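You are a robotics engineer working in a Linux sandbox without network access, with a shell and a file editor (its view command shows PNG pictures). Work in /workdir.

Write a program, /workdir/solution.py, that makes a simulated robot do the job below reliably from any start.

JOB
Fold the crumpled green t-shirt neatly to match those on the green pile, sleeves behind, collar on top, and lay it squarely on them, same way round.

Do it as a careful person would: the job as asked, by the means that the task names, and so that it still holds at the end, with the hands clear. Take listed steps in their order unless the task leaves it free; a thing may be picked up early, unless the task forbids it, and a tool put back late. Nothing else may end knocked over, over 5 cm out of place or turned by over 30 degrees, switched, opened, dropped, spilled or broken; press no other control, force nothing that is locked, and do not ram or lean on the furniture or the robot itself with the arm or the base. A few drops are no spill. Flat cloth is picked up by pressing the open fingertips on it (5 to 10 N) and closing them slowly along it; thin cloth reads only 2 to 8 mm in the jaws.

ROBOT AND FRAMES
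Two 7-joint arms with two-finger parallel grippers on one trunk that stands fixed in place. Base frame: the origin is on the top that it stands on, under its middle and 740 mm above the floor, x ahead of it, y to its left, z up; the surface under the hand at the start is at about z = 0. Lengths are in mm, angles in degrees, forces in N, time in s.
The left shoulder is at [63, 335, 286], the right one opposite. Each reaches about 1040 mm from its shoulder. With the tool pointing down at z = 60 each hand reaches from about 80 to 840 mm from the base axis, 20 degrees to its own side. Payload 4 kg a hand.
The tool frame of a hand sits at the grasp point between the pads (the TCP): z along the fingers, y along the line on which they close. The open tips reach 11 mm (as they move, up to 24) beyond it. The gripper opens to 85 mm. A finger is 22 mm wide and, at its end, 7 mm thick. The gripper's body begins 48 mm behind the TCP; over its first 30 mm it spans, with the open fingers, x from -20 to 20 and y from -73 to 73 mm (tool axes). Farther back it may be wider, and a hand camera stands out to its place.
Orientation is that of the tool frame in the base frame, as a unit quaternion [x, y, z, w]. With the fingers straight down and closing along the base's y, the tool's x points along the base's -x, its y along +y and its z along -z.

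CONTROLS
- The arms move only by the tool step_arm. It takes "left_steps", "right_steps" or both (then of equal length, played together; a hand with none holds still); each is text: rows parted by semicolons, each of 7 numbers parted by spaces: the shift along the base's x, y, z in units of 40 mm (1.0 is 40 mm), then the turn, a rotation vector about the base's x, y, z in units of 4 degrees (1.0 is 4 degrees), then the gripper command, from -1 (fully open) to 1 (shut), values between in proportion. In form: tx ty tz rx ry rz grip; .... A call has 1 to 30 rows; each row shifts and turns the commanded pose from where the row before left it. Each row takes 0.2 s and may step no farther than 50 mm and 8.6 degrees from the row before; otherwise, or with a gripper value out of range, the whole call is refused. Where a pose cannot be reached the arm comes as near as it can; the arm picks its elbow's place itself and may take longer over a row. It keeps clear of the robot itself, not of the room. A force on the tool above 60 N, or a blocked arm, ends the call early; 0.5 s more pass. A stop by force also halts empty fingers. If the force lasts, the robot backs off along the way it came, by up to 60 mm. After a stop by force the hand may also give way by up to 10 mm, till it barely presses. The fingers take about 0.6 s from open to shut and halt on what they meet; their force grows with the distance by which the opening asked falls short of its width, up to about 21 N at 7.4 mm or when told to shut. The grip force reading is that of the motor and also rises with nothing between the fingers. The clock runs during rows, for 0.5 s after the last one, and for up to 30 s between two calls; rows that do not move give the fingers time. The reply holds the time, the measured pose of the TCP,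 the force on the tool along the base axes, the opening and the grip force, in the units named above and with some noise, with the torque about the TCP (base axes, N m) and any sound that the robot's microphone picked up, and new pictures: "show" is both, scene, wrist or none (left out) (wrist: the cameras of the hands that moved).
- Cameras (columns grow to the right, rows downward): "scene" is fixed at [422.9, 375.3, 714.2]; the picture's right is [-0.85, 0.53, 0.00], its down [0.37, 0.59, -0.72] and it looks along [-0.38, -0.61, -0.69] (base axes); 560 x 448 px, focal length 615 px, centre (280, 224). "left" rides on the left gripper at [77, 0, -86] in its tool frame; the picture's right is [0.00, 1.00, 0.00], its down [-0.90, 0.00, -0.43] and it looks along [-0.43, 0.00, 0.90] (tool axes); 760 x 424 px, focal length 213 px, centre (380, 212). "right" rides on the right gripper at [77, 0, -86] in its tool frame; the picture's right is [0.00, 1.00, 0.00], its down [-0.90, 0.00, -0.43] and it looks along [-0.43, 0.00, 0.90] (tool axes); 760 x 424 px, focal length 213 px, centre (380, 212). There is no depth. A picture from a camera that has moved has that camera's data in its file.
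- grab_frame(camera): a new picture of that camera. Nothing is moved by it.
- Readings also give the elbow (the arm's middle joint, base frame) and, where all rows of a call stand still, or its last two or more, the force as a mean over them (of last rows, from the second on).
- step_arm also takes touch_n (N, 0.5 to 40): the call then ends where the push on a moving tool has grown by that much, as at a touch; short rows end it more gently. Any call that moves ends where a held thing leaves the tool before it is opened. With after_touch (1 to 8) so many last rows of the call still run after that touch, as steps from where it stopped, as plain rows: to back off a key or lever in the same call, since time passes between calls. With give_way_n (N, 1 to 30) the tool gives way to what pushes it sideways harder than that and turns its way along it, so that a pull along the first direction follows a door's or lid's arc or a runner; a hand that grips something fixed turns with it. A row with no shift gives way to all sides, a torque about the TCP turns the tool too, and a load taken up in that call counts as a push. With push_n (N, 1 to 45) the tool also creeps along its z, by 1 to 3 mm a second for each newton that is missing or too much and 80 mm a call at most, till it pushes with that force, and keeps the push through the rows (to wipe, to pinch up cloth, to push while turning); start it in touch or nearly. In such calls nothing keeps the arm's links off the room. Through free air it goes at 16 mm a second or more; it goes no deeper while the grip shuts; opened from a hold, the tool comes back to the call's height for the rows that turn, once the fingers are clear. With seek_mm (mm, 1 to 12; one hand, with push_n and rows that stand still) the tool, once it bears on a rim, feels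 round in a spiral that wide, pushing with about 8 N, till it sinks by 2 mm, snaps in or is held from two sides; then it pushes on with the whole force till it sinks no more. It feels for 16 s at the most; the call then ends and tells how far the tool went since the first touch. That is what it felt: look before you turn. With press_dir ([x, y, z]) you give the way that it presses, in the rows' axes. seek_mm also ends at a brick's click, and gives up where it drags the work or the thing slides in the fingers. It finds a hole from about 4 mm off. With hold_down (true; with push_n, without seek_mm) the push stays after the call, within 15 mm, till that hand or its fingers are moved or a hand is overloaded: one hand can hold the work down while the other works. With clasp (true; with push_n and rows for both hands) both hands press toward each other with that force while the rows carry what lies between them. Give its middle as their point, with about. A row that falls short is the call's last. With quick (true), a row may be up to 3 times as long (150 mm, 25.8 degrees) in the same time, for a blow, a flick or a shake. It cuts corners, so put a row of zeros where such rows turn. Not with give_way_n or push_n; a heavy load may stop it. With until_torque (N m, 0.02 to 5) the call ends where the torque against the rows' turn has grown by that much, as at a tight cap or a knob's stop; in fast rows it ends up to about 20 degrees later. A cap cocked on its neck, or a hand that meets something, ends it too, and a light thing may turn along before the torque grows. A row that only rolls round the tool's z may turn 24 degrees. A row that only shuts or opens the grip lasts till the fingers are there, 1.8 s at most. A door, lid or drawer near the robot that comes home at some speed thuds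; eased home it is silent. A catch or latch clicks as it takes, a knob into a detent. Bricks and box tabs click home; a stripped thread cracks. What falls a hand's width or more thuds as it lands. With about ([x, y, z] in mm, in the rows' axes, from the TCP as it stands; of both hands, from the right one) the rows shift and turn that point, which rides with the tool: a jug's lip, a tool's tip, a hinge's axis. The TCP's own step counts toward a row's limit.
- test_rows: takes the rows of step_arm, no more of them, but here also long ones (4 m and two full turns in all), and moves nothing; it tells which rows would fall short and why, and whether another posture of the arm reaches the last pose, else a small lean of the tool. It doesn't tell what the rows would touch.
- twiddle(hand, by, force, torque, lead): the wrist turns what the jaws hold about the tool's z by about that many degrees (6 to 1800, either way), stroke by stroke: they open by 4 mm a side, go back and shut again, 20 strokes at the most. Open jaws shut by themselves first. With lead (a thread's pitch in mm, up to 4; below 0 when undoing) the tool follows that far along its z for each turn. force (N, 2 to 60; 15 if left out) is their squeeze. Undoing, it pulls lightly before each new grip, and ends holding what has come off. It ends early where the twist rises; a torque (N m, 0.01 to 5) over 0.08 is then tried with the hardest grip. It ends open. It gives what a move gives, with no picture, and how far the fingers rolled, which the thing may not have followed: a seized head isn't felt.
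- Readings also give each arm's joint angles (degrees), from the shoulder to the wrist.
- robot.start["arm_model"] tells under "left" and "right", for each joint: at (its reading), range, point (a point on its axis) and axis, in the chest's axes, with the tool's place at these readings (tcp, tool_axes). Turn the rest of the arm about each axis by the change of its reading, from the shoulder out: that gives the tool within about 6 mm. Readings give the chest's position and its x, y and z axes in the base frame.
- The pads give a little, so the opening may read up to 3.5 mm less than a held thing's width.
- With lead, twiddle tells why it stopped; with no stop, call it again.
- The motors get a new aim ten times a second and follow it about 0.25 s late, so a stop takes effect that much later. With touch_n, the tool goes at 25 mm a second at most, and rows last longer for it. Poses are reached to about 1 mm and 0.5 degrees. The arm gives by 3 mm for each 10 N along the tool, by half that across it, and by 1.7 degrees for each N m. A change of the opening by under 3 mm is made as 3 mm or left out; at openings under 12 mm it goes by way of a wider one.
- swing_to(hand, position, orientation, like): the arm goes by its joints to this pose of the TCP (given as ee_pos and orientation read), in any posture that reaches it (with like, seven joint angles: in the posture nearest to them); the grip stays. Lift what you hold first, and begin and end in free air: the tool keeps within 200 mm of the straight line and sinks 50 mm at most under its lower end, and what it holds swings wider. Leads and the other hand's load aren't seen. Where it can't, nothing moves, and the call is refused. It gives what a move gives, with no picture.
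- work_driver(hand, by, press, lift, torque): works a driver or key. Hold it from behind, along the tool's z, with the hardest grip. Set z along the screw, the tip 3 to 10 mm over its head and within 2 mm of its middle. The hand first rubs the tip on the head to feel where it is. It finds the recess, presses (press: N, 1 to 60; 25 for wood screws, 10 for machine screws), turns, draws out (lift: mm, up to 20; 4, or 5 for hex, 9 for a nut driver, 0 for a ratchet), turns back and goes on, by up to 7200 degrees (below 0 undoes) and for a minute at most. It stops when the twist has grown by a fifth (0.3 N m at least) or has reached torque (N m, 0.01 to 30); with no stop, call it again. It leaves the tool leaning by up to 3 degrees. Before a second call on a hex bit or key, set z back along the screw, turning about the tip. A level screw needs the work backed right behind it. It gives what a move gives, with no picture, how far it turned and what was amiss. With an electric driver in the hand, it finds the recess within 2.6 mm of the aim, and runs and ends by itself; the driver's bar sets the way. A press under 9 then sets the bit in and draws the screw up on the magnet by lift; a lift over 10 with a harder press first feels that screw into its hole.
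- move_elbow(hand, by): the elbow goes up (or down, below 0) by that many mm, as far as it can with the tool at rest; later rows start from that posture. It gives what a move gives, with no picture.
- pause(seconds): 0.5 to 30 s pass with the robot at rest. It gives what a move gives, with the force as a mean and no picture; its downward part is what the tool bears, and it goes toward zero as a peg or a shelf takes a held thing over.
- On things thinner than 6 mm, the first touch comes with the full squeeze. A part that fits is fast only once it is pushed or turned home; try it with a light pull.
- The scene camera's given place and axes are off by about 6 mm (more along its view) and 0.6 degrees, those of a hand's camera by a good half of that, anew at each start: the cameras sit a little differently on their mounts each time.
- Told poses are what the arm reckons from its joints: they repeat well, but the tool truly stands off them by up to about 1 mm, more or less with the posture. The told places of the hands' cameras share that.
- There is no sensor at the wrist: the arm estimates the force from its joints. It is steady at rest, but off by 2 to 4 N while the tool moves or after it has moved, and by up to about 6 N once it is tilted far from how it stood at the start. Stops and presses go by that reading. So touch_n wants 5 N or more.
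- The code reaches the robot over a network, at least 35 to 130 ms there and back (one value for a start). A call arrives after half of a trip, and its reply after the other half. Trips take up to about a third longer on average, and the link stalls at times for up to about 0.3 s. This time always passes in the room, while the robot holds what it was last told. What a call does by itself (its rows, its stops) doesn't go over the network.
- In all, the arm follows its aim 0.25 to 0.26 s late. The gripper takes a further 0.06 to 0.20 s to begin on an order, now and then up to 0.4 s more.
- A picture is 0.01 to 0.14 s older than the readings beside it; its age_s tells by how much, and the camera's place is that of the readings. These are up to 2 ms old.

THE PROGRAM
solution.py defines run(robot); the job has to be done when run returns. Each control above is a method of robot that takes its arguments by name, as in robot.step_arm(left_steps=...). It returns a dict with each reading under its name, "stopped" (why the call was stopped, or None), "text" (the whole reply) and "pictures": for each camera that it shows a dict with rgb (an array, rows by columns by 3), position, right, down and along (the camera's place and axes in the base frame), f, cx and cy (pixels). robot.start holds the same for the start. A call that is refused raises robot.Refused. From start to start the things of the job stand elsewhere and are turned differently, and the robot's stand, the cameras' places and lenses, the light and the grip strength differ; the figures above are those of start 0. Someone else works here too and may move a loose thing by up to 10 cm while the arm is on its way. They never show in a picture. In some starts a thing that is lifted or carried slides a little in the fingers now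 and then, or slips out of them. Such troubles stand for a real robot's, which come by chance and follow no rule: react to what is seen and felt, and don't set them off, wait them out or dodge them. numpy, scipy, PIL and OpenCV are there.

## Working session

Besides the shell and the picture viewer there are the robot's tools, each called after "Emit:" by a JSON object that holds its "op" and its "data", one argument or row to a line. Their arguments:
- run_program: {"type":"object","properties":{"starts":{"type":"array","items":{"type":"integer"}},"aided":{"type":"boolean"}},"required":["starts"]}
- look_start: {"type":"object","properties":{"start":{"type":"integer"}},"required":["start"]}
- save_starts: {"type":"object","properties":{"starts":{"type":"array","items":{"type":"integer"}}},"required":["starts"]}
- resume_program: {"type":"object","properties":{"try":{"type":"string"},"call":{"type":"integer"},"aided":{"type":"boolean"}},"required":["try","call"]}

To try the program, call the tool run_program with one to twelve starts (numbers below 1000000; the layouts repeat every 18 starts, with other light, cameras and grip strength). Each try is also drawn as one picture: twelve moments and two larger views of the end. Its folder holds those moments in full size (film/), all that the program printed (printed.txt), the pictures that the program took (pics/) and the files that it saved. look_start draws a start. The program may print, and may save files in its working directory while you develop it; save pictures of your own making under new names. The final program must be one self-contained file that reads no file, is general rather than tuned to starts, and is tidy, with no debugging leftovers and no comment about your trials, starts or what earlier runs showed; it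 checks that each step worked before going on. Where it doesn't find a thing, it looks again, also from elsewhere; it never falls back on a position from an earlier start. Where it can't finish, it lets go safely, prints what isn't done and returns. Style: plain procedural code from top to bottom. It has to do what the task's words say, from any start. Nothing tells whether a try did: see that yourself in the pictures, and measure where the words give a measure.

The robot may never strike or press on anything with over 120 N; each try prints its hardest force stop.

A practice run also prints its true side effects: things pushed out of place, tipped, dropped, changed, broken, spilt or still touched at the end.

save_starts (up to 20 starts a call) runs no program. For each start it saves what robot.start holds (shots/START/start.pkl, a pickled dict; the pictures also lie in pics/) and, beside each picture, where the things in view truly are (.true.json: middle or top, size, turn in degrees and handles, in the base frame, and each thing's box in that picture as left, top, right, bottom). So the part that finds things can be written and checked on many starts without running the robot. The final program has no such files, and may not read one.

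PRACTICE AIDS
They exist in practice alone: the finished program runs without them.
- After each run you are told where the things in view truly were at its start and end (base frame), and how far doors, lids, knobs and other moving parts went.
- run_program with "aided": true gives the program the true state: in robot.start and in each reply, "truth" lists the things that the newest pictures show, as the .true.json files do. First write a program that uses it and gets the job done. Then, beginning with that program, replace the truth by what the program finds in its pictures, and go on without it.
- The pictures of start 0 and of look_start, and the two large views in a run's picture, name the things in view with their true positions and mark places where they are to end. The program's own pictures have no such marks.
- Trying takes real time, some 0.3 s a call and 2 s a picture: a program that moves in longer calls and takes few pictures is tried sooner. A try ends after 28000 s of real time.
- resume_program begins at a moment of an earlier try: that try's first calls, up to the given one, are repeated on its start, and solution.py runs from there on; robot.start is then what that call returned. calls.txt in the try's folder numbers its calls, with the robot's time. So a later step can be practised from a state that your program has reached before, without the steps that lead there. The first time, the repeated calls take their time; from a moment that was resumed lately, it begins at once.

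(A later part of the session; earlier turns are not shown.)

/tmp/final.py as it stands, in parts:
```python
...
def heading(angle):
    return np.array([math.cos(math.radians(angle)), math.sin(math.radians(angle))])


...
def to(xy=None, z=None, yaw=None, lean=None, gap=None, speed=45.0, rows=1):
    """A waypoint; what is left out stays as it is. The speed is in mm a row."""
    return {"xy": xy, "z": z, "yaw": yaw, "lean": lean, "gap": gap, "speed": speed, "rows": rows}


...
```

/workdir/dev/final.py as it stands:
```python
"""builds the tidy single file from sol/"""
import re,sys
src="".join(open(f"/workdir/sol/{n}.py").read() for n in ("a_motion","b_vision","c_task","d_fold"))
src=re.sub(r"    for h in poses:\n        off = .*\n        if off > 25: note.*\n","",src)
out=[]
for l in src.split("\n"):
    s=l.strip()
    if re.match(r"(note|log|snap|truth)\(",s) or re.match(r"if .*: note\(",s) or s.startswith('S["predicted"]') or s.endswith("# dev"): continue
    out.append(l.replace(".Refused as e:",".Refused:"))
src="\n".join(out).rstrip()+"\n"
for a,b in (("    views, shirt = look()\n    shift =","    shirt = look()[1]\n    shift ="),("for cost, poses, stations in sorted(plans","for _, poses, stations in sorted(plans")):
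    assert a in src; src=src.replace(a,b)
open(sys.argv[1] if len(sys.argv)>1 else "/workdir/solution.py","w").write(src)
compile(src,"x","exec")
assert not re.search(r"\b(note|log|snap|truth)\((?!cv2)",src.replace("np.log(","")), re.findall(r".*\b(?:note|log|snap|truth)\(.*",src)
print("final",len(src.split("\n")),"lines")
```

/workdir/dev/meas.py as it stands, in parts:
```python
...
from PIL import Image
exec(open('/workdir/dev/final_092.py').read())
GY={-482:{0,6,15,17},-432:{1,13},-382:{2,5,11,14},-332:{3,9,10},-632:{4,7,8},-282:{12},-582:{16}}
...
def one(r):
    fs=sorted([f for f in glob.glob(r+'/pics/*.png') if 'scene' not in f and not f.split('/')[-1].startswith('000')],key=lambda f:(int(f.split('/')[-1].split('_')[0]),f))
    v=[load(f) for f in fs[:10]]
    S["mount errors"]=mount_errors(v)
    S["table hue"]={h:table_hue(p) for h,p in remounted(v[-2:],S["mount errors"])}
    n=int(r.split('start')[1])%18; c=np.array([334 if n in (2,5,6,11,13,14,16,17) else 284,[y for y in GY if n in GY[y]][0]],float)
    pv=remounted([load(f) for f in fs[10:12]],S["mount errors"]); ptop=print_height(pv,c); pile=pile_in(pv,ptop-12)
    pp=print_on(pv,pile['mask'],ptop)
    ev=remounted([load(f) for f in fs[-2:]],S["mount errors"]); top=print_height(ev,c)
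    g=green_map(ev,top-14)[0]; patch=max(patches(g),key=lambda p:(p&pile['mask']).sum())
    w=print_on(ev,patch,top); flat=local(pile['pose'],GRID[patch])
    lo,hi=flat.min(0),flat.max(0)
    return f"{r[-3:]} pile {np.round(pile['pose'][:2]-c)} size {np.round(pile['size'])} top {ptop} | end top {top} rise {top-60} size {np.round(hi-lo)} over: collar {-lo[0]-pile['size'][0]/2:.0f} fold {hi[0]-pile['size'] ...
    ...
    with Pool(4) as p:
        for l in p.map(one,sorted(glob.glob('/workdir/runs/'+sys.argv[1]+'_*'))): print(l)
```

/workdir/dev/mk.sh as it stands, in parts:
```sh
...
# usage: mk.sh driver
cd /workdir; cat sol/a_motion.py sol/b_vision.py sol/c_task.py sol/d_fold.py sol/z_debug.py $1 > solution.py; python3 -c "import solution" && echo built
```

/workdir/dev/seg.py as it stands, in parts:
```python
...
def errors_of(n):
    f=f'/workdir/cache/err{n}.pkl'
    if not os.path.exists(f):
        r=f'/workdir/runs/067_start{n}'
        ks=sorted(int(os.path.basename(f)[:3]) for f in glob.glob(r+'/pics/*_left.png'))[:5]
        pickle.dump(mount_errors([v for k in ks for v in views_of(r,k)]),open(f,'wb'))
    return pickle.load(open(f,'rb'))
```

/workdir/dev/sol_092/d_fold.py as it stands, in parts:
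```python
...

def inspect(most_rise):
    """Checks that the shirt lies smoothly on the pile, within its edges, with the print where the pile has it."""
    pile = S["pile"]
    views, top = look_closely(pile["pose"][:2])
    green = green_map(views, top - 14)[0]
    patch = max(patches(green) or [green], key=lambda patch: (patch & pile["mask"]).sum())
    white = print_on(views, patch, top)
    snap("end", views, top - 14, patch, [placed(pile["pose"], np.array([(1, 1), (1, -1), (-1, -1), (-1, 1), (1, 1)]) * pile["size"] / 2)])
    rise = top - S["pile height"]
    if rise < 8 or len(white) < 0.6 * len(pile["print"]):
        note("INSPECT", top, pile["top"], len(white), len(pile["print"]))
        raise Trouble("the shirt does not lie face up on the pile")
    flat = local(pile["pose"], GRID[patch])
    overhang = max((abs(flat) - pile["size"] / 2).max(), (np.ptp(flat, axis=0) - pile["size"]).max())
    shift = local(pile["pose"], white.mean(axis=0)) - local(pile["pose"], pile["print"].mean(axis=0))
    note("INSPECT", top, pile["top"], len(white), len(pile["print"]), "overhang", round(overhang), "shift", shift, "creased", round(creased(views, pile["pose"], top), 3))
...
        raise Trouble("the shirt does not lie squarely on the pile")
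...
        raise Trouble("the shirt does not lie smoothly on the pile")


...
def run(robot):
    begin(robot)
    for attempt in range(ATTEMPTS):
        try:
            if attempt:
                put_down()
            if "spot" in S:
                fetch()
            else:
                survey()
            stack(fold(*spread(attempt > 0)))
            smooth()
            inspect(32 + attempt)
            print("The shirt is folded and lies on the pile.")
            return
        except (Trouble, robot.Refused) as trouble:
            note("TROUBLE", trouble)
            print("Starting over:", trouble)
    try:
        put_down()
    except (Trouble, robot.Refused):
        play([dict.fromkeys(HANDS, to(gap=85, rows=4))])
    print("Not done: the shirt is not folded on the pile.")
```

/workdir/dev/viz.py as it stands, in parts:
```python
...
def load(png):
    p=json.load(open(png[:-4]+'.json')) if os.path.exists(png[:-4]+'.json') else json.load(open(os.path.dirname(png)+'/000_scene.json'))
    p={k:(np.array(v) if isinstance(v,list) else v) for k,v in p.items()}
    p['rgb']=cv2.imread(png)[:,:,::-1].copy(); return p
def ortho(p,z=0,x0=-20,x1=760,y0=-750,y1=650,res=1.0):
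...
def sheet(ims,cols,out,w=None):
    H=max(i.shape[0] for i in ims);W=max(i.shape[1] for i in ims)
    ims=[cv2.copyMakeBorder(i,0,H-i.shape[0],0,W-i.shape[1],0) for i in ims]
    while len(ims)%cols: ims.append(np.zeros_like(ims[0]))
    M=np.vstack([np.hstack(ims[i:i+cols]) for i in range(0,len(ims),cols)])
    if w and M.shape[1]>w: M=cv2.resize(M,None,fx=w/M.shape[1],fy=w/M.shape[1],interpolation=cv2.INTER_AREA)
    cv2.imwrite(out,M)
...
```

```bash
cd /workdir; sed -i "s#pv=remounted(\[load(f) for f in fs\[10:12\]\]#fs=[f for f in fs if 'right' in f]; pv=remounted([load(f) for f in fs[5:7]]#" dev/meas.py; timeout 550 python3 dev/meas.py 092
```

```text
288 pile [ 0. -1.] size [194. 177.] top 58 | end top 85 rise 25 size [192. 177.] over: collar 6 fold -9 sides 2 -1 print shift [-10.  -3.] creased 0.000
289 pile [-3. -1.] size [192. 176.] top 60 | end top 88 rise 28 size [202. 176.] over: collar -3 fold 13 sides 3 -3 print shift [16. -4.] creased 0.000
290 pile [-2.  1.] size [195. 177.] top 57 | end top 82 rise 22 size [196. 176.] over: collar -3 fold 5 sides 1 -1 print shift [10. -9.] creased 0.000
291 pile [-4. -1.] size [194. 176.] top 57 | end top 83 rise 23 size [196. 186.] over: collar 5 fold -3 sides 9 1 print shift [ -8. -12.] creased 0.000
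292 pile [-2. -1.] size [195. 177.] top 56 | end top 90 rise 30 size [191. 179.] over: collar 7 fold -11 sides -5 8 print shift [-7.  9.] creased 0.000
293 pile [-2.  1.] size [195. 176.] top 57 | end top 82 rise 22 size [195. 181.] over: collar 3 fold -3 sides 1 3 print shift [-3.  1.] creased 0.000
294 pile [-5. -1.] size [197. 181.] top 48 | end top 88 rise 28 size [186. 178.] over: collar -3 fold -9 sides -1 -2 print shift [-14.   2.] creased 0.000
295 pile [-4.  0.] size [195. 176.] top 57 | end top 85 rise 25 size [190. 184.] over: collar 0 fold -5 sides 1 7 print shift [-5.  1.] creased 0.000
296 pile [0. 0.] size [194. 174.] top 60 | end top 88 rise 28 size [198. 174.] over: collar 9 fold -5 sides -1 1 print shift [-8. -7.] creased 0.000
297 pile [-3. -2.] size [196. 178.] top 57 | end top 82 rise 22 size [204. 182.] over: collar 5 fold 3 sides 3 1 print shift [ -7. -15.] creased 0.000
298 pile [-4. -1.] size [194. 176.] top 58 | end top 82 rise 22 size [196. 184.] over: collar 11 fold -9 sides 3 5 print shift [-9. -6.] creased 0.000
299 pile [0. 0.] size [195. 176.] top 57 | end top 85 rise 25 size [191. 175.] over: collar 3 fold -7 sides 2 -3 print shift [-7. -8.] creased 0.000
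```

```bash
cd /workdir; cat > dev/looks.py <<'E'
import sys; sys.path.insert(0,'/workdir/dev')
from viz import *
r=sys.argv[1]; yc=float(sys.argv[2])
ns=sorted({int(f.split('/')[-1].split('_')[0]) for f in glob.glob(r+'/pics/*_left.png')})
ims=[]
for n in ns[7:]:
    try: a=load(f'{r}/pics/{n:03d}_left.png'); b=load(f'{r}/pics/{n:03d}_right.png')
    except Exception: continue
    A=ortho(a,4,60,680,yc-380,yc+380,res=2.5); B=ortho(b,4,60,680,yc-380,yc+380,res=2.5)
    w=A.shape[1]//2; im=np.hstack([A[:,:w],B[:,w:]]); cv2.putText(im,str(n),(120,20),0,.6,(0,255,255),2); ims.append(im)
sheet(ims,6,'v/a.png',1980)
E
python3 dev/looks.py runs/092_start298 60
```

```text
(no output)
```

View /workdir/v/a.png

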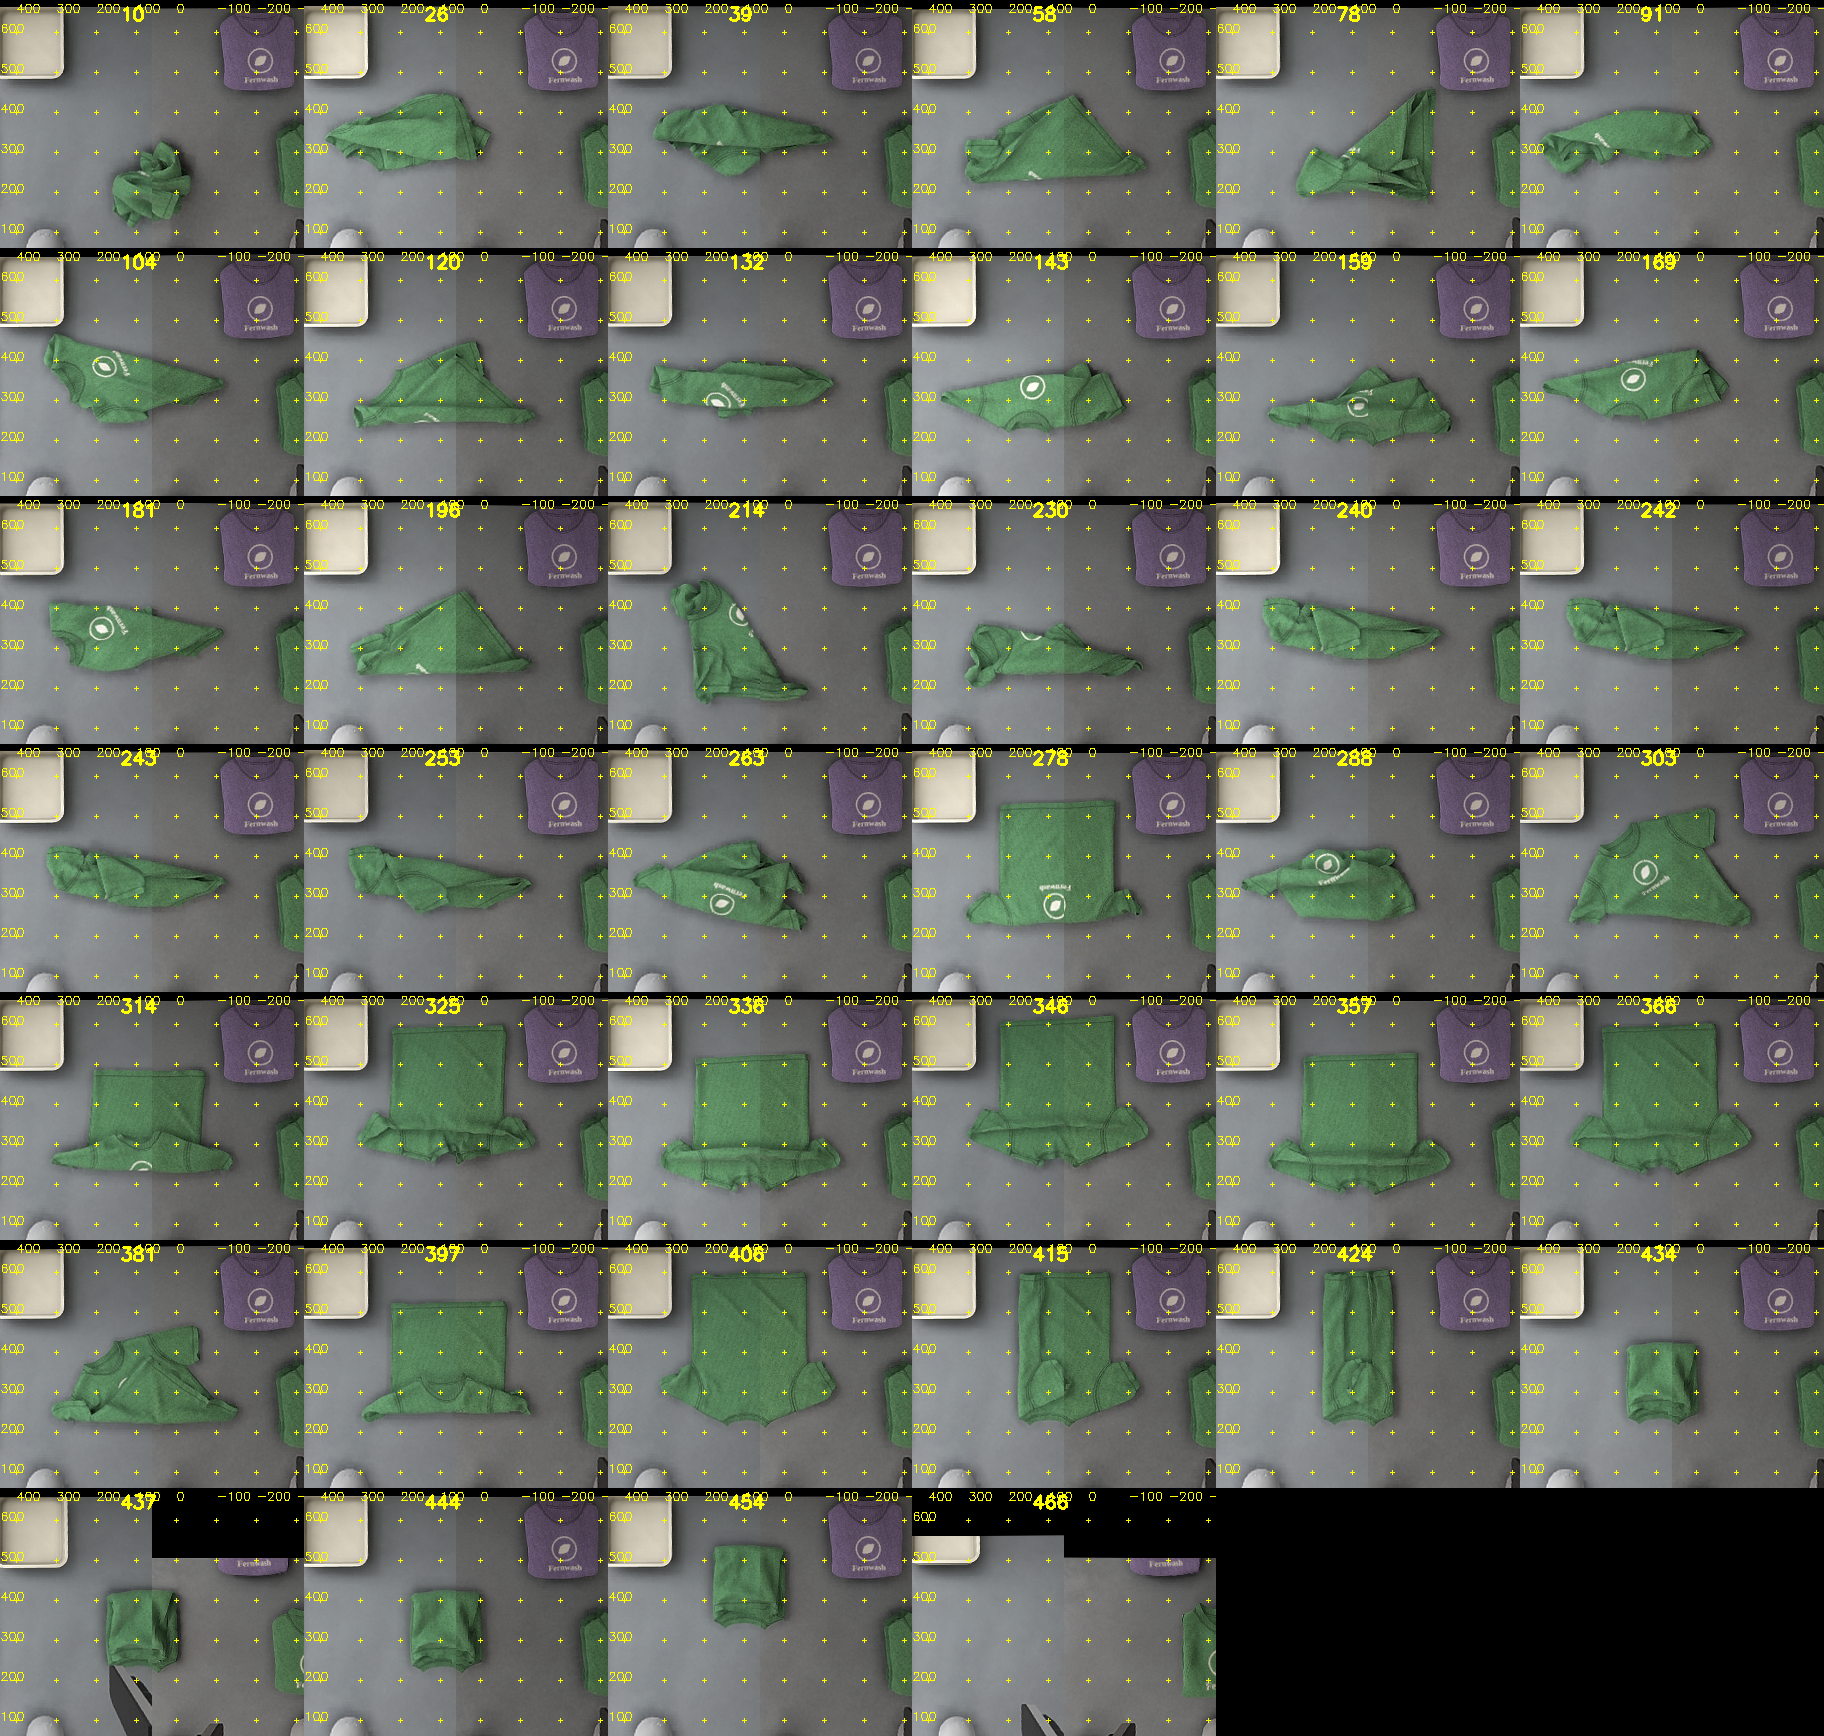

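```bash
cd /workdir; python3 - <<'E'
import sys; sys.path.insert(0,'dev'); from sub import *
sub('sol/d_fold.py',[
("def inspect(most_rise):","def inspect(lenience):"),
("if overhang > 22 or","if overhang > 15 + lenience or"),
("if rise > most_rise or","if rise > 32 + lenience or"),
("inspect(32 + attempt)","inspect(attempt)"),
])
E
awk 'length>150 {print NR": "$0}' solution.py; python3 dev/final.py; diff solution.py dev/final_092.py; grep -n "#" solution.py | cut -c1-170
```

```text
1332:         stations = [{h: to(p["tip"][:2] + distance * t * heading(pose[2]), z, lean=p["lean"], speed=15) for h, p in poses.items()} for t, z in ((0.2, 20), (1, 8))]
final 1538 lines
1448c1448
< def inspect(lenience):
---
> def inspect(most_rise):
1461c1461
<     if overhang > 15 + lenience or abs(shift).max() > 22:
---
>     if overhang > 22 or abs(shift).max() > 22:
1463c1463
<     if rise > 32 + lenience or creased(views, pile["pose"], top) > 0.012:
---
>     if rise > most_rise or creased(views, pile["pose"], top) > 0.012:
1528c1528
<             inspect(attempt)
---
>             inspect(32 + attempt)
22:TIP = 24.5  # the shut fingertips reach this far beyond the TCP
23:HOLDING = 0.7  # least opening that shows cloth in the jaws
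27:S = {}  # the robot, its last reply, the commanded poses and what has been found
34:# ---------------------------------------------------------------- geometry
63:# ---------------------------------------------------------------- the arms
64:# A hand's pose is the place of its shut fingertips, its yaw and its lean. At yaw 0 the fingers close
65:# along y with the camera toward -x. The lean is a level vector, in degrees, that swings the tips its way.
67:# Spheres (x, y, z from the fingertips, radius) that cover a hand and its camera.
414:# ---------------------------------------------------------------- pictures
419:GREEN = 0.17  # how much greener than the table the cloth is at its edge (log of the colour ratio)
582:# ---------------------------------------------------------------- the table and the pile
686:# ---------------------------------------------------------------- the shirt's outline
687:# In the shirt's own frame u runs from the collar's tips to the hem and v across.
693:YOKE = OUTLINE[2:-2]  # from cuff to cuff by way of the collar
694:SHOULDERS = OUTLINE[3:-3]  # the same without the cuffs
695:SKIRT = np.array([(235, HALF_WIDTH), (LENGTH, HALF_WIDTH), (LENGTH, -HALF_WIDTH), (235, -HALF_WIDTH)])  # the hem and the sides by it
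696:SKIRTS = [SKIRT * (1, share) for share in (1, 0.93)]  # the sides may be tucked in
800:# ---------------------------------------------------------------- looking
892:# ---------------------------------------------------------------- taking hold and letting go
1013:        if abs(S["reply"][h + "_joint angles"][4]) > 100:  # a wrist that has flipped over can be swung back only while it is nearly straight
1026:# ---------------------------------------------------------------- spreading the shirt
1257:# ---------------------------------------------------------------- folding
1362:# ---------------------------------------------------------------- onto the pile
1418:            tilt = math.degrees(7 / (bite + 16))  # the outer finger is on the table when the inner one is on all the layers
1467:# ---------------------------------------------------------------- the job
```

```bash
cd /workdir; python3 - <<'E'
import sys; sys.path.insert(0,'dev'); from sub import *
sub('sol/d_fold.py',[
("""        stations = [{h: to(p["tip"][:2] + distance * t * heading(pose[2]), z, lean=p["lean"], speed=15) for h, p in poses.items()} for t, z in ((0.2, 20), (1, 8))]
""","""        stations = [{h: to(p["tip"][:2] + distance * t * heading(pose[2]), z, lean=p["lean"], speed=15) for h, p in poses.items()}
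                    for t, z in ((0.2, 20), (1, 8))]
"""),
("""with the print where the pile has it.\"\"\"
""","""with the print where the pile has it.

    The lenience, in mm, widens the limits for its overhang and its height.
    \"\"\"
""")])
E
python3 dev/final.py; cp solution.py dev/final_093.py; diff solution.py dev/final_092.py | head -40
```

```text
final 1542 lines
1332,1333c1332
<         stations = [{h: to(p["tip"][:2] + distance * t * heading(pose[2]), z, lean=p["lean"], speed=15) for h, p in poses.items()}
<                     for t, z in ((0.2, 20), (1, 8))]
---
>         stations = [{h: to(p["tip"][:2] + distance * t * heading(pose[2]), z, lean=p["lean"], speed=15) for h, p in poses.items()} for t, z in ((0.2, 20), (1, 8))]
1449,1453c1448,1449
< def inspect(lenience):
<     """Checks that the shirt lies smoothly on the pile, within its edges, with the print where the pile has it.
< 
<     The lenience, in mm, widens the limits for its overhang and its height.
<     """
---
> def inspect(most_rise):
>     """Checks that the shirt lies smoothly on the pile, within its edges, with the print where the pile has it."""
1465c1461
<     if overhang > 15 + lenience or abs(shift).max() > 22:
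---
>     if overhang > 22 or abs(shift).max() > 22:
1467c1463
<     if rise > 32 + lenience or creased(views, pile["pose"], top) > 0.012:
---
>     if rise > most_rise or creased(views, pile["pose"], top) > 0.012:
1532c1528
<             inspect(attempt)
---
>             inspect(32 + attempt)
```

Emit:
{"op": "run_program", "data": {
  "starts": [300,301,302,303,304,305,306,307,308,309,310,313],
  "aided": false
}}

```text
start 300: the program ran to its end; ended at 422 s after 149 calls; force stops 0; side effects: none; picture: runs/093_start300/film.png
truly, at the start (base frame, mm): green t-shirt middle [209.0, 19.0, 22.0], its own corners (two of the hem, then the upper outer ends) [[149.0, -22.0, 17.0], [155.0, 10.0, 2.0], [210.0, -10.0, 1.0], [165.0, 127.0, 1.0]], the middle of its top edge [245.0, 31.0, 4.0], 24% lying open; folded purple t-shirt middle [554.0, -146.0, 30.0], turned -89.0 degrees; folded purple t-shirt middle [560.0, -152.0, 10.0], turned -91.0 degrees; peg basket middle [575.0, 410.0, 25.0], turned -90.0 degrees; folded green t-shirt middle [284.0, -282.0, 51.0], turned -90.0 degrees; folded green t-shirt middle [279.0, -281.0, 30.0], turned -89.0 degrees; folded green t-shirt middle [285.0, -287.0, 10.0], turned -91.0 degrees; guest tray middle [305.0, 630.0, 13.0], turned -90.0 degrees
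truly, at the end (base frame, mm): green t-shirt middle [285.0, -284.0, 73.0], its own corners (two of the hem, then the upper outer ends) [[347.0, -236.0, 70.0], [364.0, -321.0, 76.0], [330.0, -255.0, 68.0], [322.0, -307.0, 79.0]], the middle of its top edge [375.0, -274.0, 63.0], 28% lying open; folded green t-shirt middle [284.0, -282.0, 51.0], turned -90.0 degrees; folded green t-shirt middle [279.0, -281.0, 30.0], turned -89.0 degrees; folded green t-shirt middle [285.0, -287.0, 10.0], turned -91.0 degrees; peg basket middle [575.0, 410.0, 25.0], turned -90.0 degrees; folded purple t-shirt middle [554.0, -146.0, 30.0], turned -89.0 degrees; guest tray middle [305.0, 630.0, 13.0], turned -90.0 degrees; folded purple t-shirt middle [560.0, -152.0, 10.0], turned -91.0 degrees
The shirt is folded and lies on the pile.

start 301: the program ran to its end; ended at 1114 s after 380 calls; force stops 0; side effects: none; picture: runs/093_start301/film.png
truly, at the start (base frame, mm): green t-shirt middle [334.0, -98.0, 22.0], its own corners (two of the hem, then the upper outer ends) [[280.0, -146.0, 17.0], [281.0, -114.0, 2.0], [339.0, -126.0, 1.0], [276.0, 3.0, 1.0]], the middle of its top edge [368.0, -80.0, 4.0], 23% lying open; folded green t-shirt middle [334.0, -432.0, 51.0], turned -90.0 degrees; peg basket middle [625.0, 260.0, 25.0], turned -90.0 degrees; folded green t-shirt middle [329.0, -431.0, 30.0], turned -89.0 degrees; folded green t-shirt middle [335.0, -437.0, 10.0], turned -91.0 degrees; folded purple t-shirt middle [604.0, -296.0, 30.0], turned -89.0 degrees; folded purple t-shirt middle [610.0, -302.0, 10.0], turned -91.0 degrees
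truly, at the end (base frame, mm): green t-shirt middle [331.0, -434.0, 75.0], its own corners (two of the hem, then the upper outer ends) [[405.0, -407.0, 71.0], [408.0, -480.0, 70.0], [365.0, -419.0, 65.0], [363.0, -466.0, 74.0]], the middle of its top edge [423.0, -434.0, 73.0], 26% lying open; folded green t-shirt middle [334.0, -432.0, 51.0], turned -90.0 degrees; folded green t-shirt middle [329.0, -431.0, 30.0], turned -89.0 degrees; folded green t-shirt middle [335.0, -437.0, 10.0], turned -91.0 degrees; guest tray middle [355.0, 480.0, 13.0], turned -90.0 degrees; peg basket middle [625.0, 260.0, 25.0], turned -90.0 degrees; folded purple t-shirt middle [604.0, -296.0, 30.0], turned -89.0 degrees; folded purple t-shirt middle [610.0, -302.0, 10.0], turned -91.0 degrees
Starting over: stopped in row 11 (right hand): the held thing left the tool; the commanded pose is now the measured one
Starting over: the shirt does not lie smoothly on the pile
The shirt is folded and lies on the pile.

start 302: the program ran to its end; ended at 379 s after 132 calls; force stops 0; side effects: none; picture: runs/093_start302/film.png
truly, at the start (base frame, mm): green t-shirt middle [300.0, -38.0, 22.0], its own corners (two of the hem, then the upper outer ends) [[262.0, -100.0, 17.0], [254.0, -68.0, 2.0], [313.0, -64.0, 1.0], [216.0, 42.0, 1.0]], the middle of its top edge [328.0, -12.0, 4.0], 23% lying open; folded purple t-shirt middle [604.0, -246.0, 30.0], turned -89.0 degrees; folded purple t-shirt middle [610.0, -252.0, 10.0], turned -91.0 degrees; folded green t-shirt middle [334.0, -382.0, 51.0], turned -90.0 degrees; folded green t-shirt middle [329.0, -381.0, 30.0], turned -89.0 degrees; folded green t-shirt middle [335.0, -387.0, 10.0], turned -91.0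 degrees; peg basket middle [625.0, 310.0, 25.0], turned -90.0 degrees
truly, at the end (base frame, mm): green t-shirt middle [332.0, -381.0, 74.0], its own corners (two of the hem, then the upper outer ends) [[406.0, -355.0, 72.0], [412.0, -435.0, 71.0], [359.0, -347.0, 66.0], [354.0, -413.0, 72.0]], the middle of its top edge [423.0, -389.0, 68.0], 26% lying open; folded green t-shirt middle [334.0, -382.0, 51.0], turned -90.0 degrees; folded green t-shirt middle [329.0, -381.0, 30.0], turned -89.0 degrees; folded green t-shirt middle [335.0, -387.0, 10.0], turned -91.0 degrees; peg basket middle [625.0, 310.0, 25.0], turned -90.0 degrees; guest tray middle [355.0, 530.0, 13.0], turned -90.0 degrees; folded purple t-shirt middle [604.0, -246.0, 30.0], turned -89.0 degrees; folded purple t-shirt middle [610.0, -252.0, 10.0], turned -91.0 degrees
The shirt is folded and lies on the pile.

start 303: the program ran to its end; ended at 775 s after 271 calls; force stops 0; side effects: none; picture: runs/093_start303/film.png
truly, at the start (base frame, mm): green t-shirt middle [295.0, -155.0, 22.0], its own corners (two of the hem, then the upper outer ends) [[245.0, -207.0, 17.0], [244.0, -175.0, 2.0], [302.0, -183.0, 1.0], [228.0, -59.0, 1.0]], the middle of its top edge [327.0, -134.0, 4.0], 23% lying open; folded green t-shirt middle [284.0, -482.0, 51.0], turned -90.0 degrees; folded green t-shirt middle [279.0, -481.0, 30.0], turned -89.0 degrees; folded green t-shirt middle [285.0, -487.0, 10.0], turned -91.0 degrees; folded purple t-shirt middle [554.0, -346.0, 30.0], turned -89.0 degrees; folded purple t-shirt middle [560.0, -352.0, 10.0], turned -91.0 degrees
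truly, at the end (base frame, mm): green t-shirt middle [280.0, -479.0, 74.0], its own corners (two of the hem, then the upper outer ends) [[369.0, -445.0, 74.0], [365.0, -523.0, 72.0], [297.0, -435.0, 71.0], [294.0, -517.0, 73.0]], the middle of its top edge [367.0, -486.0, 69.0], 25% lying open; folded green t-shirt middle [284.0, -482.0, 51.0], turned -90.0 degrees; folded green t-shirt middle [279.0, -481.0, 30.0], turned -89.0 degrees; folded green t-shirt middle [285.0, -487.0, 10.0], turned -91.0 degrees; guest tray middle [305.0, 430.0, 13.0], turned -90.0 degrees; peg basket middle [575.0, 210.0, 25.0], turned -90.0 degrees; guest soap middle [225.0, 610.0, 26.0], turned -99.0 degrees; folded purple t-shirt middle [554.0, -346.0, 30.0], turned -89.0 degrees; guest soap middle [315.0, 642.0, 26.0], turned -94.0 degrees; folded purple t-shirt middle [560.0, -352.0, 10.0], turned -91.0 degrees
Starting over: the shirt could not be spread
The shirt is folded and lies on the pile.

start 304: the program ran to its end; ended at 1898 s after 674 calls; force stops 0; side effects: none; picture: runs/093_start304/film.png
truly, at the start (base frame, mm): green t-shirt middle [330.0, -210.0, 22.0], its own corners (two of the hem, then the upper outer ends) [[267.0, -248.0, 17.0], [275.0, -216.0, 2.0], [329.0, -239.0, 1.0], [291.0, -100.0, 1.0]], the middle of its top edge [366.0, -200.0, 4.0], 23% lying open; folded green t-shirt middle [334.0, -582.0, 51.0], turned -90.0 degrees; folded green t-shirt middle [329.0, -581.0, 30.0], turned -89.0 degrees; folded green t-shirt middle [335.0, -587.0, 10.0], turned -91.0 degrees; folded purple t-shirt middle [604.0, -446.0, 30.0], turned -89.0 degrees; folded purple t-shirt middle [610.0, -452.0, 10.0], turned -91.0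 degrees; peg basket middle [625.0, 110.0, 25.0], turned -90.0 degrees
truly, at the end (base frame, mm): green t-shirt middle [325.0, -585.0, 73.0], its own corners (two of the hem, then the upper outer ends) [[402.0, -559.0, 70.0], [412.0, -611.0, 72.0], [367.0, -578.0, 66.0], [358.0, -605.0, 73.0]], the middle of its top edge [418.0, -598.0, 72.0], 26% lying open; folded green t-shirt middle [334.0, -581.0, 51.0], turned -90.0 degrees; folded green t-shirt middle [329.0, -581.0, 30.0], turned -89.0 degrees; folded green t-shirt middle [335.0, -587.0, 10.0], turned -91.0 degrees; guest tray middle [355.0, 330.0, 13.0], turned -90.0 degrees; guest soap middle [365.0, 542.0, 26.0], turned -94.0 degrees; guest soap middle [275.0, 510.0, 26.0], turned -99.0 degrees; guest soap middle [365.0, 606.0, 26.0], turned -84.0 degrees; guest soap middle [275.0, 574.0, 26.0], turned -89.0 degrees; peg basket middle [625.0, 110.0, 25.0], turned -90.0 degrees; folded purple t-shirt middle [604.0, -446.0, 30.0], turned -89.0 degrees; folded purple t-shirt middle [610.0, -452.0, 10.0], turned -91.0 degrees
Starting over: the shirt does not lie smoothly on the pile
Starting over: the shirt could not be spread
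Starting over: the shirt does not lie smoothly on the pile
The shirt is folded and lies on the pile.

start 305: the program ran to its end; ended at 873 s after 307 calls; force stops 0; side effects: none; picture: runs/093_start305/film.png
truly, at the start (base frame, mm): green t-shirt middle [343.0, -76.0, 22.0], its own corners (two of the hem, then the upper outer ends) [[286.0, -119.0, 17.0], [290.0, -88.0, 2.0], [346.0, -104.0, 1.0], [293.0, 30.0, 1.0]], the middle of its top edge [379.0, -61.0, 4.0], 23% lying open; folded green t-shirt middle [334.0, -482.0, 51.0], turned -90.0 degrees; folded green t-shirt middle [329.0, -481.0, 30.0], turned -89.0 degrees; folded green t-shirt middle [335.0, -487.0, 10.0], turned -91.0 degrees; folded purple t-shirt middle [604.0, -346.0, 30.0], turned -89.0 degrees; peg basket middle [625.0, 210.0, 25.0], turned -90.0 degrees; folded purple t-shirt middle [610.0, -352.0, 10.0], turned -91.0 degrees
truly, at the end (base frame, mm): green t-shirt middle [338.0, -478.0, 75.0], its own corners (two of the hem, then the upper outer ends) [[422.0, -441.0, 73.0], [420.0, -512.0, 74.0], [373.0, -465.0, 65.0], [366.0, -516.0, 74.0]], the middle of its top edge [417.0, -468.0, 73.0], 25% lying open; folded green t-shirt middle [334.0, -482.0, 51.0], turned -90.0 degrees; folded green t-shirt middle [329.0, -481.0, 30.0], turned -89.0 degrees; folded green t-shirt middle [335.0, -487.0, 10.0], turned -91.0 degrees; guest tray middle [355.0, 430.0, 13.0], turned -90.0 degrees; peg basket middle [625.0, 210.0, 25.0], turned -90.0 degrees; folded purple t-shirt middle [604.0, -346.0, 30.0], turned -89.0 degrees; guest soap middle [365.0, 642.0, 26.0], turned -94.0 degrees; guest soap middle [275.0, 610.0, 26.0], turned -99.0 degrees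; folded purple t-shirt middle [610.0, -352.0, 10.0], turned -91.0 degrees
Starting over: the shirt does not lie smoothly on the pile
The shirt is folded and lies on the pile.

start 306: the program ran to its end; ended at 416 s after 145 calls; force stops 0; side effects: none; picture: runs/093_start306/film.png
truly, at the start (base frame, mm): green t-shirt middle [295.0, -144.0, 22.0], its own corners (two of the hem, then the upper outer ends) [[233.0, -182.0, 17.0], [240.0, -151.0, 2.0], [294.0, -173.0, 1.0], [255.0, -35.0, 1.0]], the middle of its top edge [331.0, -133.0, 4.0], 23% lying open; folded green t-shirt middle [284.0, -482.0, 51.0], turned -90.0 degrees; folded green t-shirt middle [279.0, -481.0, 30.0], turned -89.0 degrees; folded green t-shirt middle [285.0, -487.0, 10.0], turned -91.0 degrees; peg basket middle [575.0, 210.0, 25.0], turned -90.0 degrees; folded purple t-shirt middle [554.0, -346.0, 30.0], turned -89.0 degrees; folded purple t-shirt middle [560.0, -352.0, 10.0], turned -91.0 degrees
truly, at the end (base frame, mm): green t-shirt middle [285.0, -478.0, 74.0], its own corners (two of the hem, then the upper outer ends) [[364.0, -452.0, 74.0], [371.0, -523.0, 71.0], [308.0, -465.0, 66.0], [319.0, -505.0, 71.0]], the middle of its top edge [376.0, -481.0, 65.0], 26% lying open; folded green t-shirt middle [284.0, -482.0, 51.0], turned -90.0 degrees; folded green t-shirt middle [279.0, -481.0, 30.0], turned -89.0 degrees; folded green t-shirt middle [285.0, -487.0, 10.0], turned -91.0 degrees; guest tray middle [305.0, 430.0, 13.0], turned -90.0 degrees; peg basket middle [575.0, 210.0, 25.0], turned -90.0 degrees; guest soap middle [225.0, 610.0, 26.0], turned -99.0 degrees; folded purple t-shirt middle [554.0, -346.0, 30.0],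 turned -89.0 degrees; guest soap middle [315.0, 642.0, 26.0], turned -94.0 degrees; folded purple t-shirt middle [560.0, -352.0, 10.0], turned -91.0 degrees
The shirt is folded and lies on the pile.

start 307: the program ran to its end; ended at 1622 s after 591 calls; force stops 1, the hardest at 60 N; side effects: none; picture: runs/093_start307/film.png
truly, at the start (base frame, mm): green t-shirt middle [280.0, -36.0, 22.0], its own corners (two of the hem, then the upper outer ends) [[221.0, -77.0, 17.0], [226.0, -46.0, 2.0], [281.0, -64.0, 1.0], [234.0, 71.0, 1.0]], the middle of its top edge [316.0, -22.0, 4.0], 23% lying open; folded purple t-shirt middle [554.0, -296.0, 30.0], turned -89.0 degrees; folded purple t-shirt middle [560.0, -302.0, 10.0], turned -91.0 degrees; folded green t-shirt middle [284.0, -432.0, 51.0], turned -90.0 degrees; folded green t-shirt middle [279.0, -431.0, 30.0], turned -89.0 degrees; folded green t-shirt middle [285.0, -437.0, 10.0], turned -91.0 degrees; peg basket middle [575.0, 260.0, 25.0], turned -90.0 degrees
truly, at the end (base frame, mm): green t-shirt middle [276.0, -432.0, 73.0], its own corners (two of the hem, then the upper outer ends) [[358.0, -401.0, 69.0], [365.0, -474.0, 71.0], [300.0, -402.0, 73.0], [307.0, -465.0, 73.0]], the middle of its top edge [371.0, -429.0, 65.0], 27% lying open; folded green t-shirt middle [284.0, -432.0, 51.0], turned -90.0 degrees; folded green t-shirt middle [279.0, -431.0, 30.0], turned -89.0 degrees; folded green t-shirt middle [285.0, -437.0, 10.0], turned -91.0 degrees; guest tray middle [305.0, 480.0, 13.0], turned -90.0 degrees; peg basket middle [575.0, 260.0, 25.0], turned -90.0 degrees; folded purple t-shirt middle [554.0, -296.0, 30.0], turned -89.0 degrees;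 folded purple t-shirt middle [560.0, -302.0, 10.0], turned -91.0 degrees
Starting over: the shirt does not lie squarely on the pile
Starting over: the shirt does not lie smoothly on the pile
The shirt is folded and lies on the pile.

start 308: the program ran to its end; ended at 443 s after 154 calls; force stops 0; side effects: none; picture: runs/093_start308/film.png
truly, at the start (base frame, mm): green t-shirt middle [335.0, -83.0, 22.0], its own corners (two of the hem, then the upper outer ends) [[295.0, -144.0, 17.0], [288.0, -113.0, 2.0], [347.0, -110.0, 1.0], [252.0, -1.0, 1.0]], the middle of its top edge [363.0, -57.0, 4.0], 23% lying open; folded purple t-shirt middle [604.0, -246.0, 30.0], turned -89.0 degrees; folded purple t-shirt middle [610.0, -252.0, 10.0], turned -91.0 degrees; folded green t-shirt middle [334.0, -382.0, 51.0], turned -90.0 degrees; folded green t-shirt middle [329.0, -381.0, 30.0], turned -89.0 degrees; folded green t-shirt middle [335.0, -387.0, 10.0], turned -91.0 degrees; peg basket middle [625.0, 310.0, 25.0], turned -90.0 degrees
truly, at the end (base frame, mm): green t-shirt middle [336.0, -382.0, 73.0], its own corners (two of the hem, then the upper outer ends) [[422.0, -348.0, 70.0], [426.0, -418.0, 70.0], [359.0, -342.0, 70.0], [355.0, -420.0, 74.0]], the middle of its top edge [420.0, -382.0, 66.0], 27% lying open; folded green t-shirt middle [334.0, -382.0, 51.0], turned -90.0 degrees; folded green t-shirt middle [329.0, -381.0, 30.0], turned -89.0 degrees; folded green t-shirt middle [335.0, -387.0, 10.0], turned -91.0 degrees; peg basket middle [625.0, 310.0, 25.0], turned -90.0 degrees; guest tray middle [355.0, 530.0, 13.0], turned -90.0 degrees; folded purple t-shirt middle [604.0, -246.0, 30.0], turned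 -89.0 degrees; folded purple t-shirt middle [610.0, -252.0, 10.0], turned -91.0 degrees
The shirt is folded and lies on the pile.

start 309: the program ran to its end; ended at 396 s after 139 calls; force stops 0; side effects: none; picture: runs/093_start309/film.png
truly, at the start (base frame, mm): green t-shirt middle [262.0, 4.0, 22.0], its own corners (two of the hem, then the upper outer ends) [[230.0, -61.0, 17.0], [219.0, -31.0, 2.0], [277.0, -21.0, 1.0], [170.0, 75.0, 1.0]], the middle of its top edge [287.0, 33.0, 4.0], 23% lying open; peg basket middle [575.0, 360.0, 25.0], turned -90.0 degrees; folded purple t-shirt middle [554.0, -196.0, 30.0], turned -89.0 degrees; folded purple t-shirt middle [560.0, -202.0, 10.0], turned -91.0 degrees; folded green t-shirt middle [284.0, -332.0, 51.0], turned -90.0 degrees; folded green t-shirt middle [279.0, -331.0, 30.0], turned -89.0 degrees; folded green t-shirt middle [285.0, -337.0, 10.0], turned -91.0 degrees; guest tray middle [305.0, 580.0, 13.0], turned -90.0 degrees
truly, at the end (base frame, mm): green t-shirt middle [283.0, -332.0, 73.0], its own corners (two of the hem, then the upper outer ends) [[358.0, -292.0, 70.0], [370.0, -351.0, 69.0], [310.0, -312.0, 65.0], [315.0, -360.0, 74.0]], the middle of its top edge [362.0, -336.0, 70.0], 27% lying open; folded green t-shirt middle [284.0, -332.0, 51.0], turned -90.0 degrees; folded green t-shirt middle [279.0, -331.0, 30.0], turned -89.0 degrees; folded green t-shirt middle [285.0, -337.0, 10.0], turned -91.0 degrees; peg basket middle [575.0, 360.0, 25.0], turned -90.0 degrees; guest tray middle [305.0, 580.0, 13.0], turned -90.0 degrees; folded purple t-shirt middle [554.0, -196.0, 30.0], turned -89.0 degrees; folded purple t-shirt middle [560.0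, -202.0, 10.0], turned -91.0 degrees
The shirt is folded and lies on the pile.

start 310: the program ran to its end; ended at 2847 s after 1068 calls; force stops 0; side effects: none; picture: runs/093_start310/film.png
truly, at the start (base frame, mm): green t-shirt middle [207.0, -274.0, 22.0], its own corners (two of the hem, then the upper outer ends) [[143.0, -309.0, 17.0], [152.0, -278.0, 2.0], [205.0, -303.0, 1.0], [174.0, -163.0, 1.0]], the middle of its top edge [245.0, -265.0, 4.0], 23% lying open; folded green t-shirt middle [284.0, -632.0, 51.0], turned -90.0 degrees; folded purple t-shirt middle [554.0, -496.0, 30.0], turned -89.0 degrees; folded green t-shirt middle [279.0, -631.0, 30.0], turned -89.0 degrees; folded purple t-shirt middle [560.0, -502.0, 10.0], turned -91.0 degrees; folded green t-shirt middle [285.0, -637.0, 10.0], turned -91.0 degrees; peg basket middle [575.0, 60.0, 25.0], turned -90.0 degrees
truly, at the end (base frame, mm): green t-shirt middle [407.0, -222.0, 11.0], its own corners (two of the hem, then the upper outer ends) [[325.0, -185.0, 6.0], [319.0, -265.0, 20.0], [397.0, -193.0, 19.0], [374.0, -253.0, 11.0]], the middle of its top edge [304.0, -213.0, 2.0], 29% lying open
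Starting over: the shirt could not be spread
Starting over: the hands cannot both reach the pile
Starting over: the hands cannot both reach the pile
Starting over: the hands cannot both reach the pile
Starting over: stopped in row 12 (right hand): the held thing left the tool; the commanded pose is now the measured one
Starting over: the cloth slipped out of the fingers
Starting over: the hands cannot both reach the pile
Starting over: the hands cannot both reach the pile
Not done: the shirt is not folded on the pile.

start 313: the program ran to its end; ended at 838 s after 295 calls; force stops 0; side effects: none; picture: runs/093_start313/film.png
truly, at the start (base frame, mm): green t-shirt middle [235.0, -288.0, 22.0], its own corners (two of the hem, then the upper outer ends) [[192.0, -347.0, 17.0], [186.0, -315.0, 2.0], [245.0, -315.0, 1.0], [157.0, -202.0, 1.0]], the middle of its top edge [264.0, -264.0, 4.0], 23% lying open; folded purple t-shirt middle [554.0, -496.0, 30.0], turned -89.0 degrees; folded purple t-shirt middle [560.0, -502.0, 10.0], turned -91.0 degrees; folded green t-shirt middle [284.0, -632.0, 51.0], turned -90.0 degrees; folded green t-shirt middle [279.0, -631.0, 30.0], turned -89.0 degrees; folded green t-shirt middle [285.0, -637.0, 10.0], turned -91.0 degrees; peg basket middle [575.0, 60.0, 25.0], turned -90.0 degrees
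truly, at the end (base frame, mm): green t-shirt middle [290.0, -638.0, 75.0], its own corners (two of the hem, then the upper outer ends) [[376.0, -586.0, 73.0], [371.0, -648.0, 74.0], [321.0, -614.0, 80.0], [319.0, -669.0, 78.0]], the middle of its top edge [377.0, -633.0, 73.0], 25% lying open; folded green t-shirt middle [284.0, -632.0, 51.0], turned -90.0 degrees; guest tray middle [305.0, 280.0, 13.0], turned -90.0 degrees; guest soap middle [315.0, 492.0, 26.0], turned -94.0 degrees; guest soap middle [225.0, 460.0, 26.0], turned -99.0 degrees; guest soap middle [225.0, 524.0, 26.0], turned -89.0 degrees; guest soap middle [315.0, 556.0, 26.0], turned -84.0 degrees; guest soap middle [225.0, 588.0, 26.0], turned -79.0 degrees; folded purple t-shirt middle [554.0, -496.0, 30.0], turned -89.0 degrees; folded purple t-shirt middle [560.0, -502.0, 10.0], turned -91.0 degrees
Starting over: the folded shirt did not come out right
Starting over: stopped in row 8 (right hand): the held thing left the tool; the commanded pose is now the measured one
The shirt is folded and lies on the pile.
```

```bash
cd /workdir; cmp solution.py dev/final_093.py && echo same; python3 dev/ends.py 093; sed -i "s#sorted(glob.glob('/workdir/runs/'+sys.argv\[1\]+'_\*'))#[r for r in sorted(glob.glob('/workdir/runs/'+sys.argv[1]+'_*')) if 'Not done' not in open(r+'/printed.txt').read()]#" dev/meas.py; timeout 90 python3 dev/meas.py 093
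```

```text
same
300 pile [ 0. -2.] size [195. 178.] top 56 | end top 84 rise 24 size [205. 185.] over: collar 11 fold -1 sides 3 4 print shift [-22.  -5.] creased 0.000
301 pile [ 0. -2.] size [195. 178.] top 59 | end top 91 rise 31 size [202. 173.] over: collar 10 fold -3 sides -3 -2 print shift [-12.   0.] creased 0.000
302 pile [-1. -1.] size [192. 176.] top 61 | end top 89 rise 29 size [190. 180.] over: collar 5 fold -7 sides 3 1 print shift [-5. -1.] creased 0.000
303 pile [0. 0.] size [194. 174.] top 59 | end top 84 rise 24 size [198. 170.] over: collar 5 fold -1 sides 1 -5 print shift [ 2. -5.] creased 0.000
304 pile [-3. -1.] size [193. 176.] top 56 | end top 83 rise 23 size [196. 173.] over: collar -2 fold 5 sides -1 -2 print shift [2. 7.] creased 0.000
305 pile [-2.  0.] size [195. 178.] top 58 | end top 91 rise 31 size [183. 179.] over: collar 1 fold -13 sides 7 -6 print shift [-13. -11.] creased 0.000
306 pile [-4. -0.] size [194. 176.] top 57 | end top 87 rise 27 size [195. 174.] over: collar 9 fold -9 sides 5 -7 print shift [-12. -12.] creased 0.000
307 pile [-3. -0.] size [193. 178.] top 63 | end top 82 rise 22 size [201. 182.] over: collar 2 fold 6 sides 4 1 print shift [-2. -4.] creased 0.000
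308 pile [-1. -1.] size [197. 178.] top 57 | end top 83 rise 23 size [190. 181.] over: collar 5 fold -11 sides -0 3 print shift [-8. -1.] creased 0.000
309 pile [0. 1.] size [194. 176.] top 58 | end top 82 rise 22 size [196. 186.] over: collar 3 fold -1 sides 7 3 print shift [-11.   3.] creased 0.000
313 pile [ 0. -1.] size [194. 176.] top 59 | end top 88 rise 28 size [192. 176.] over: collar 7 fold -9 sides -5 5 print shift [-8.  7.] creased 0.000
```

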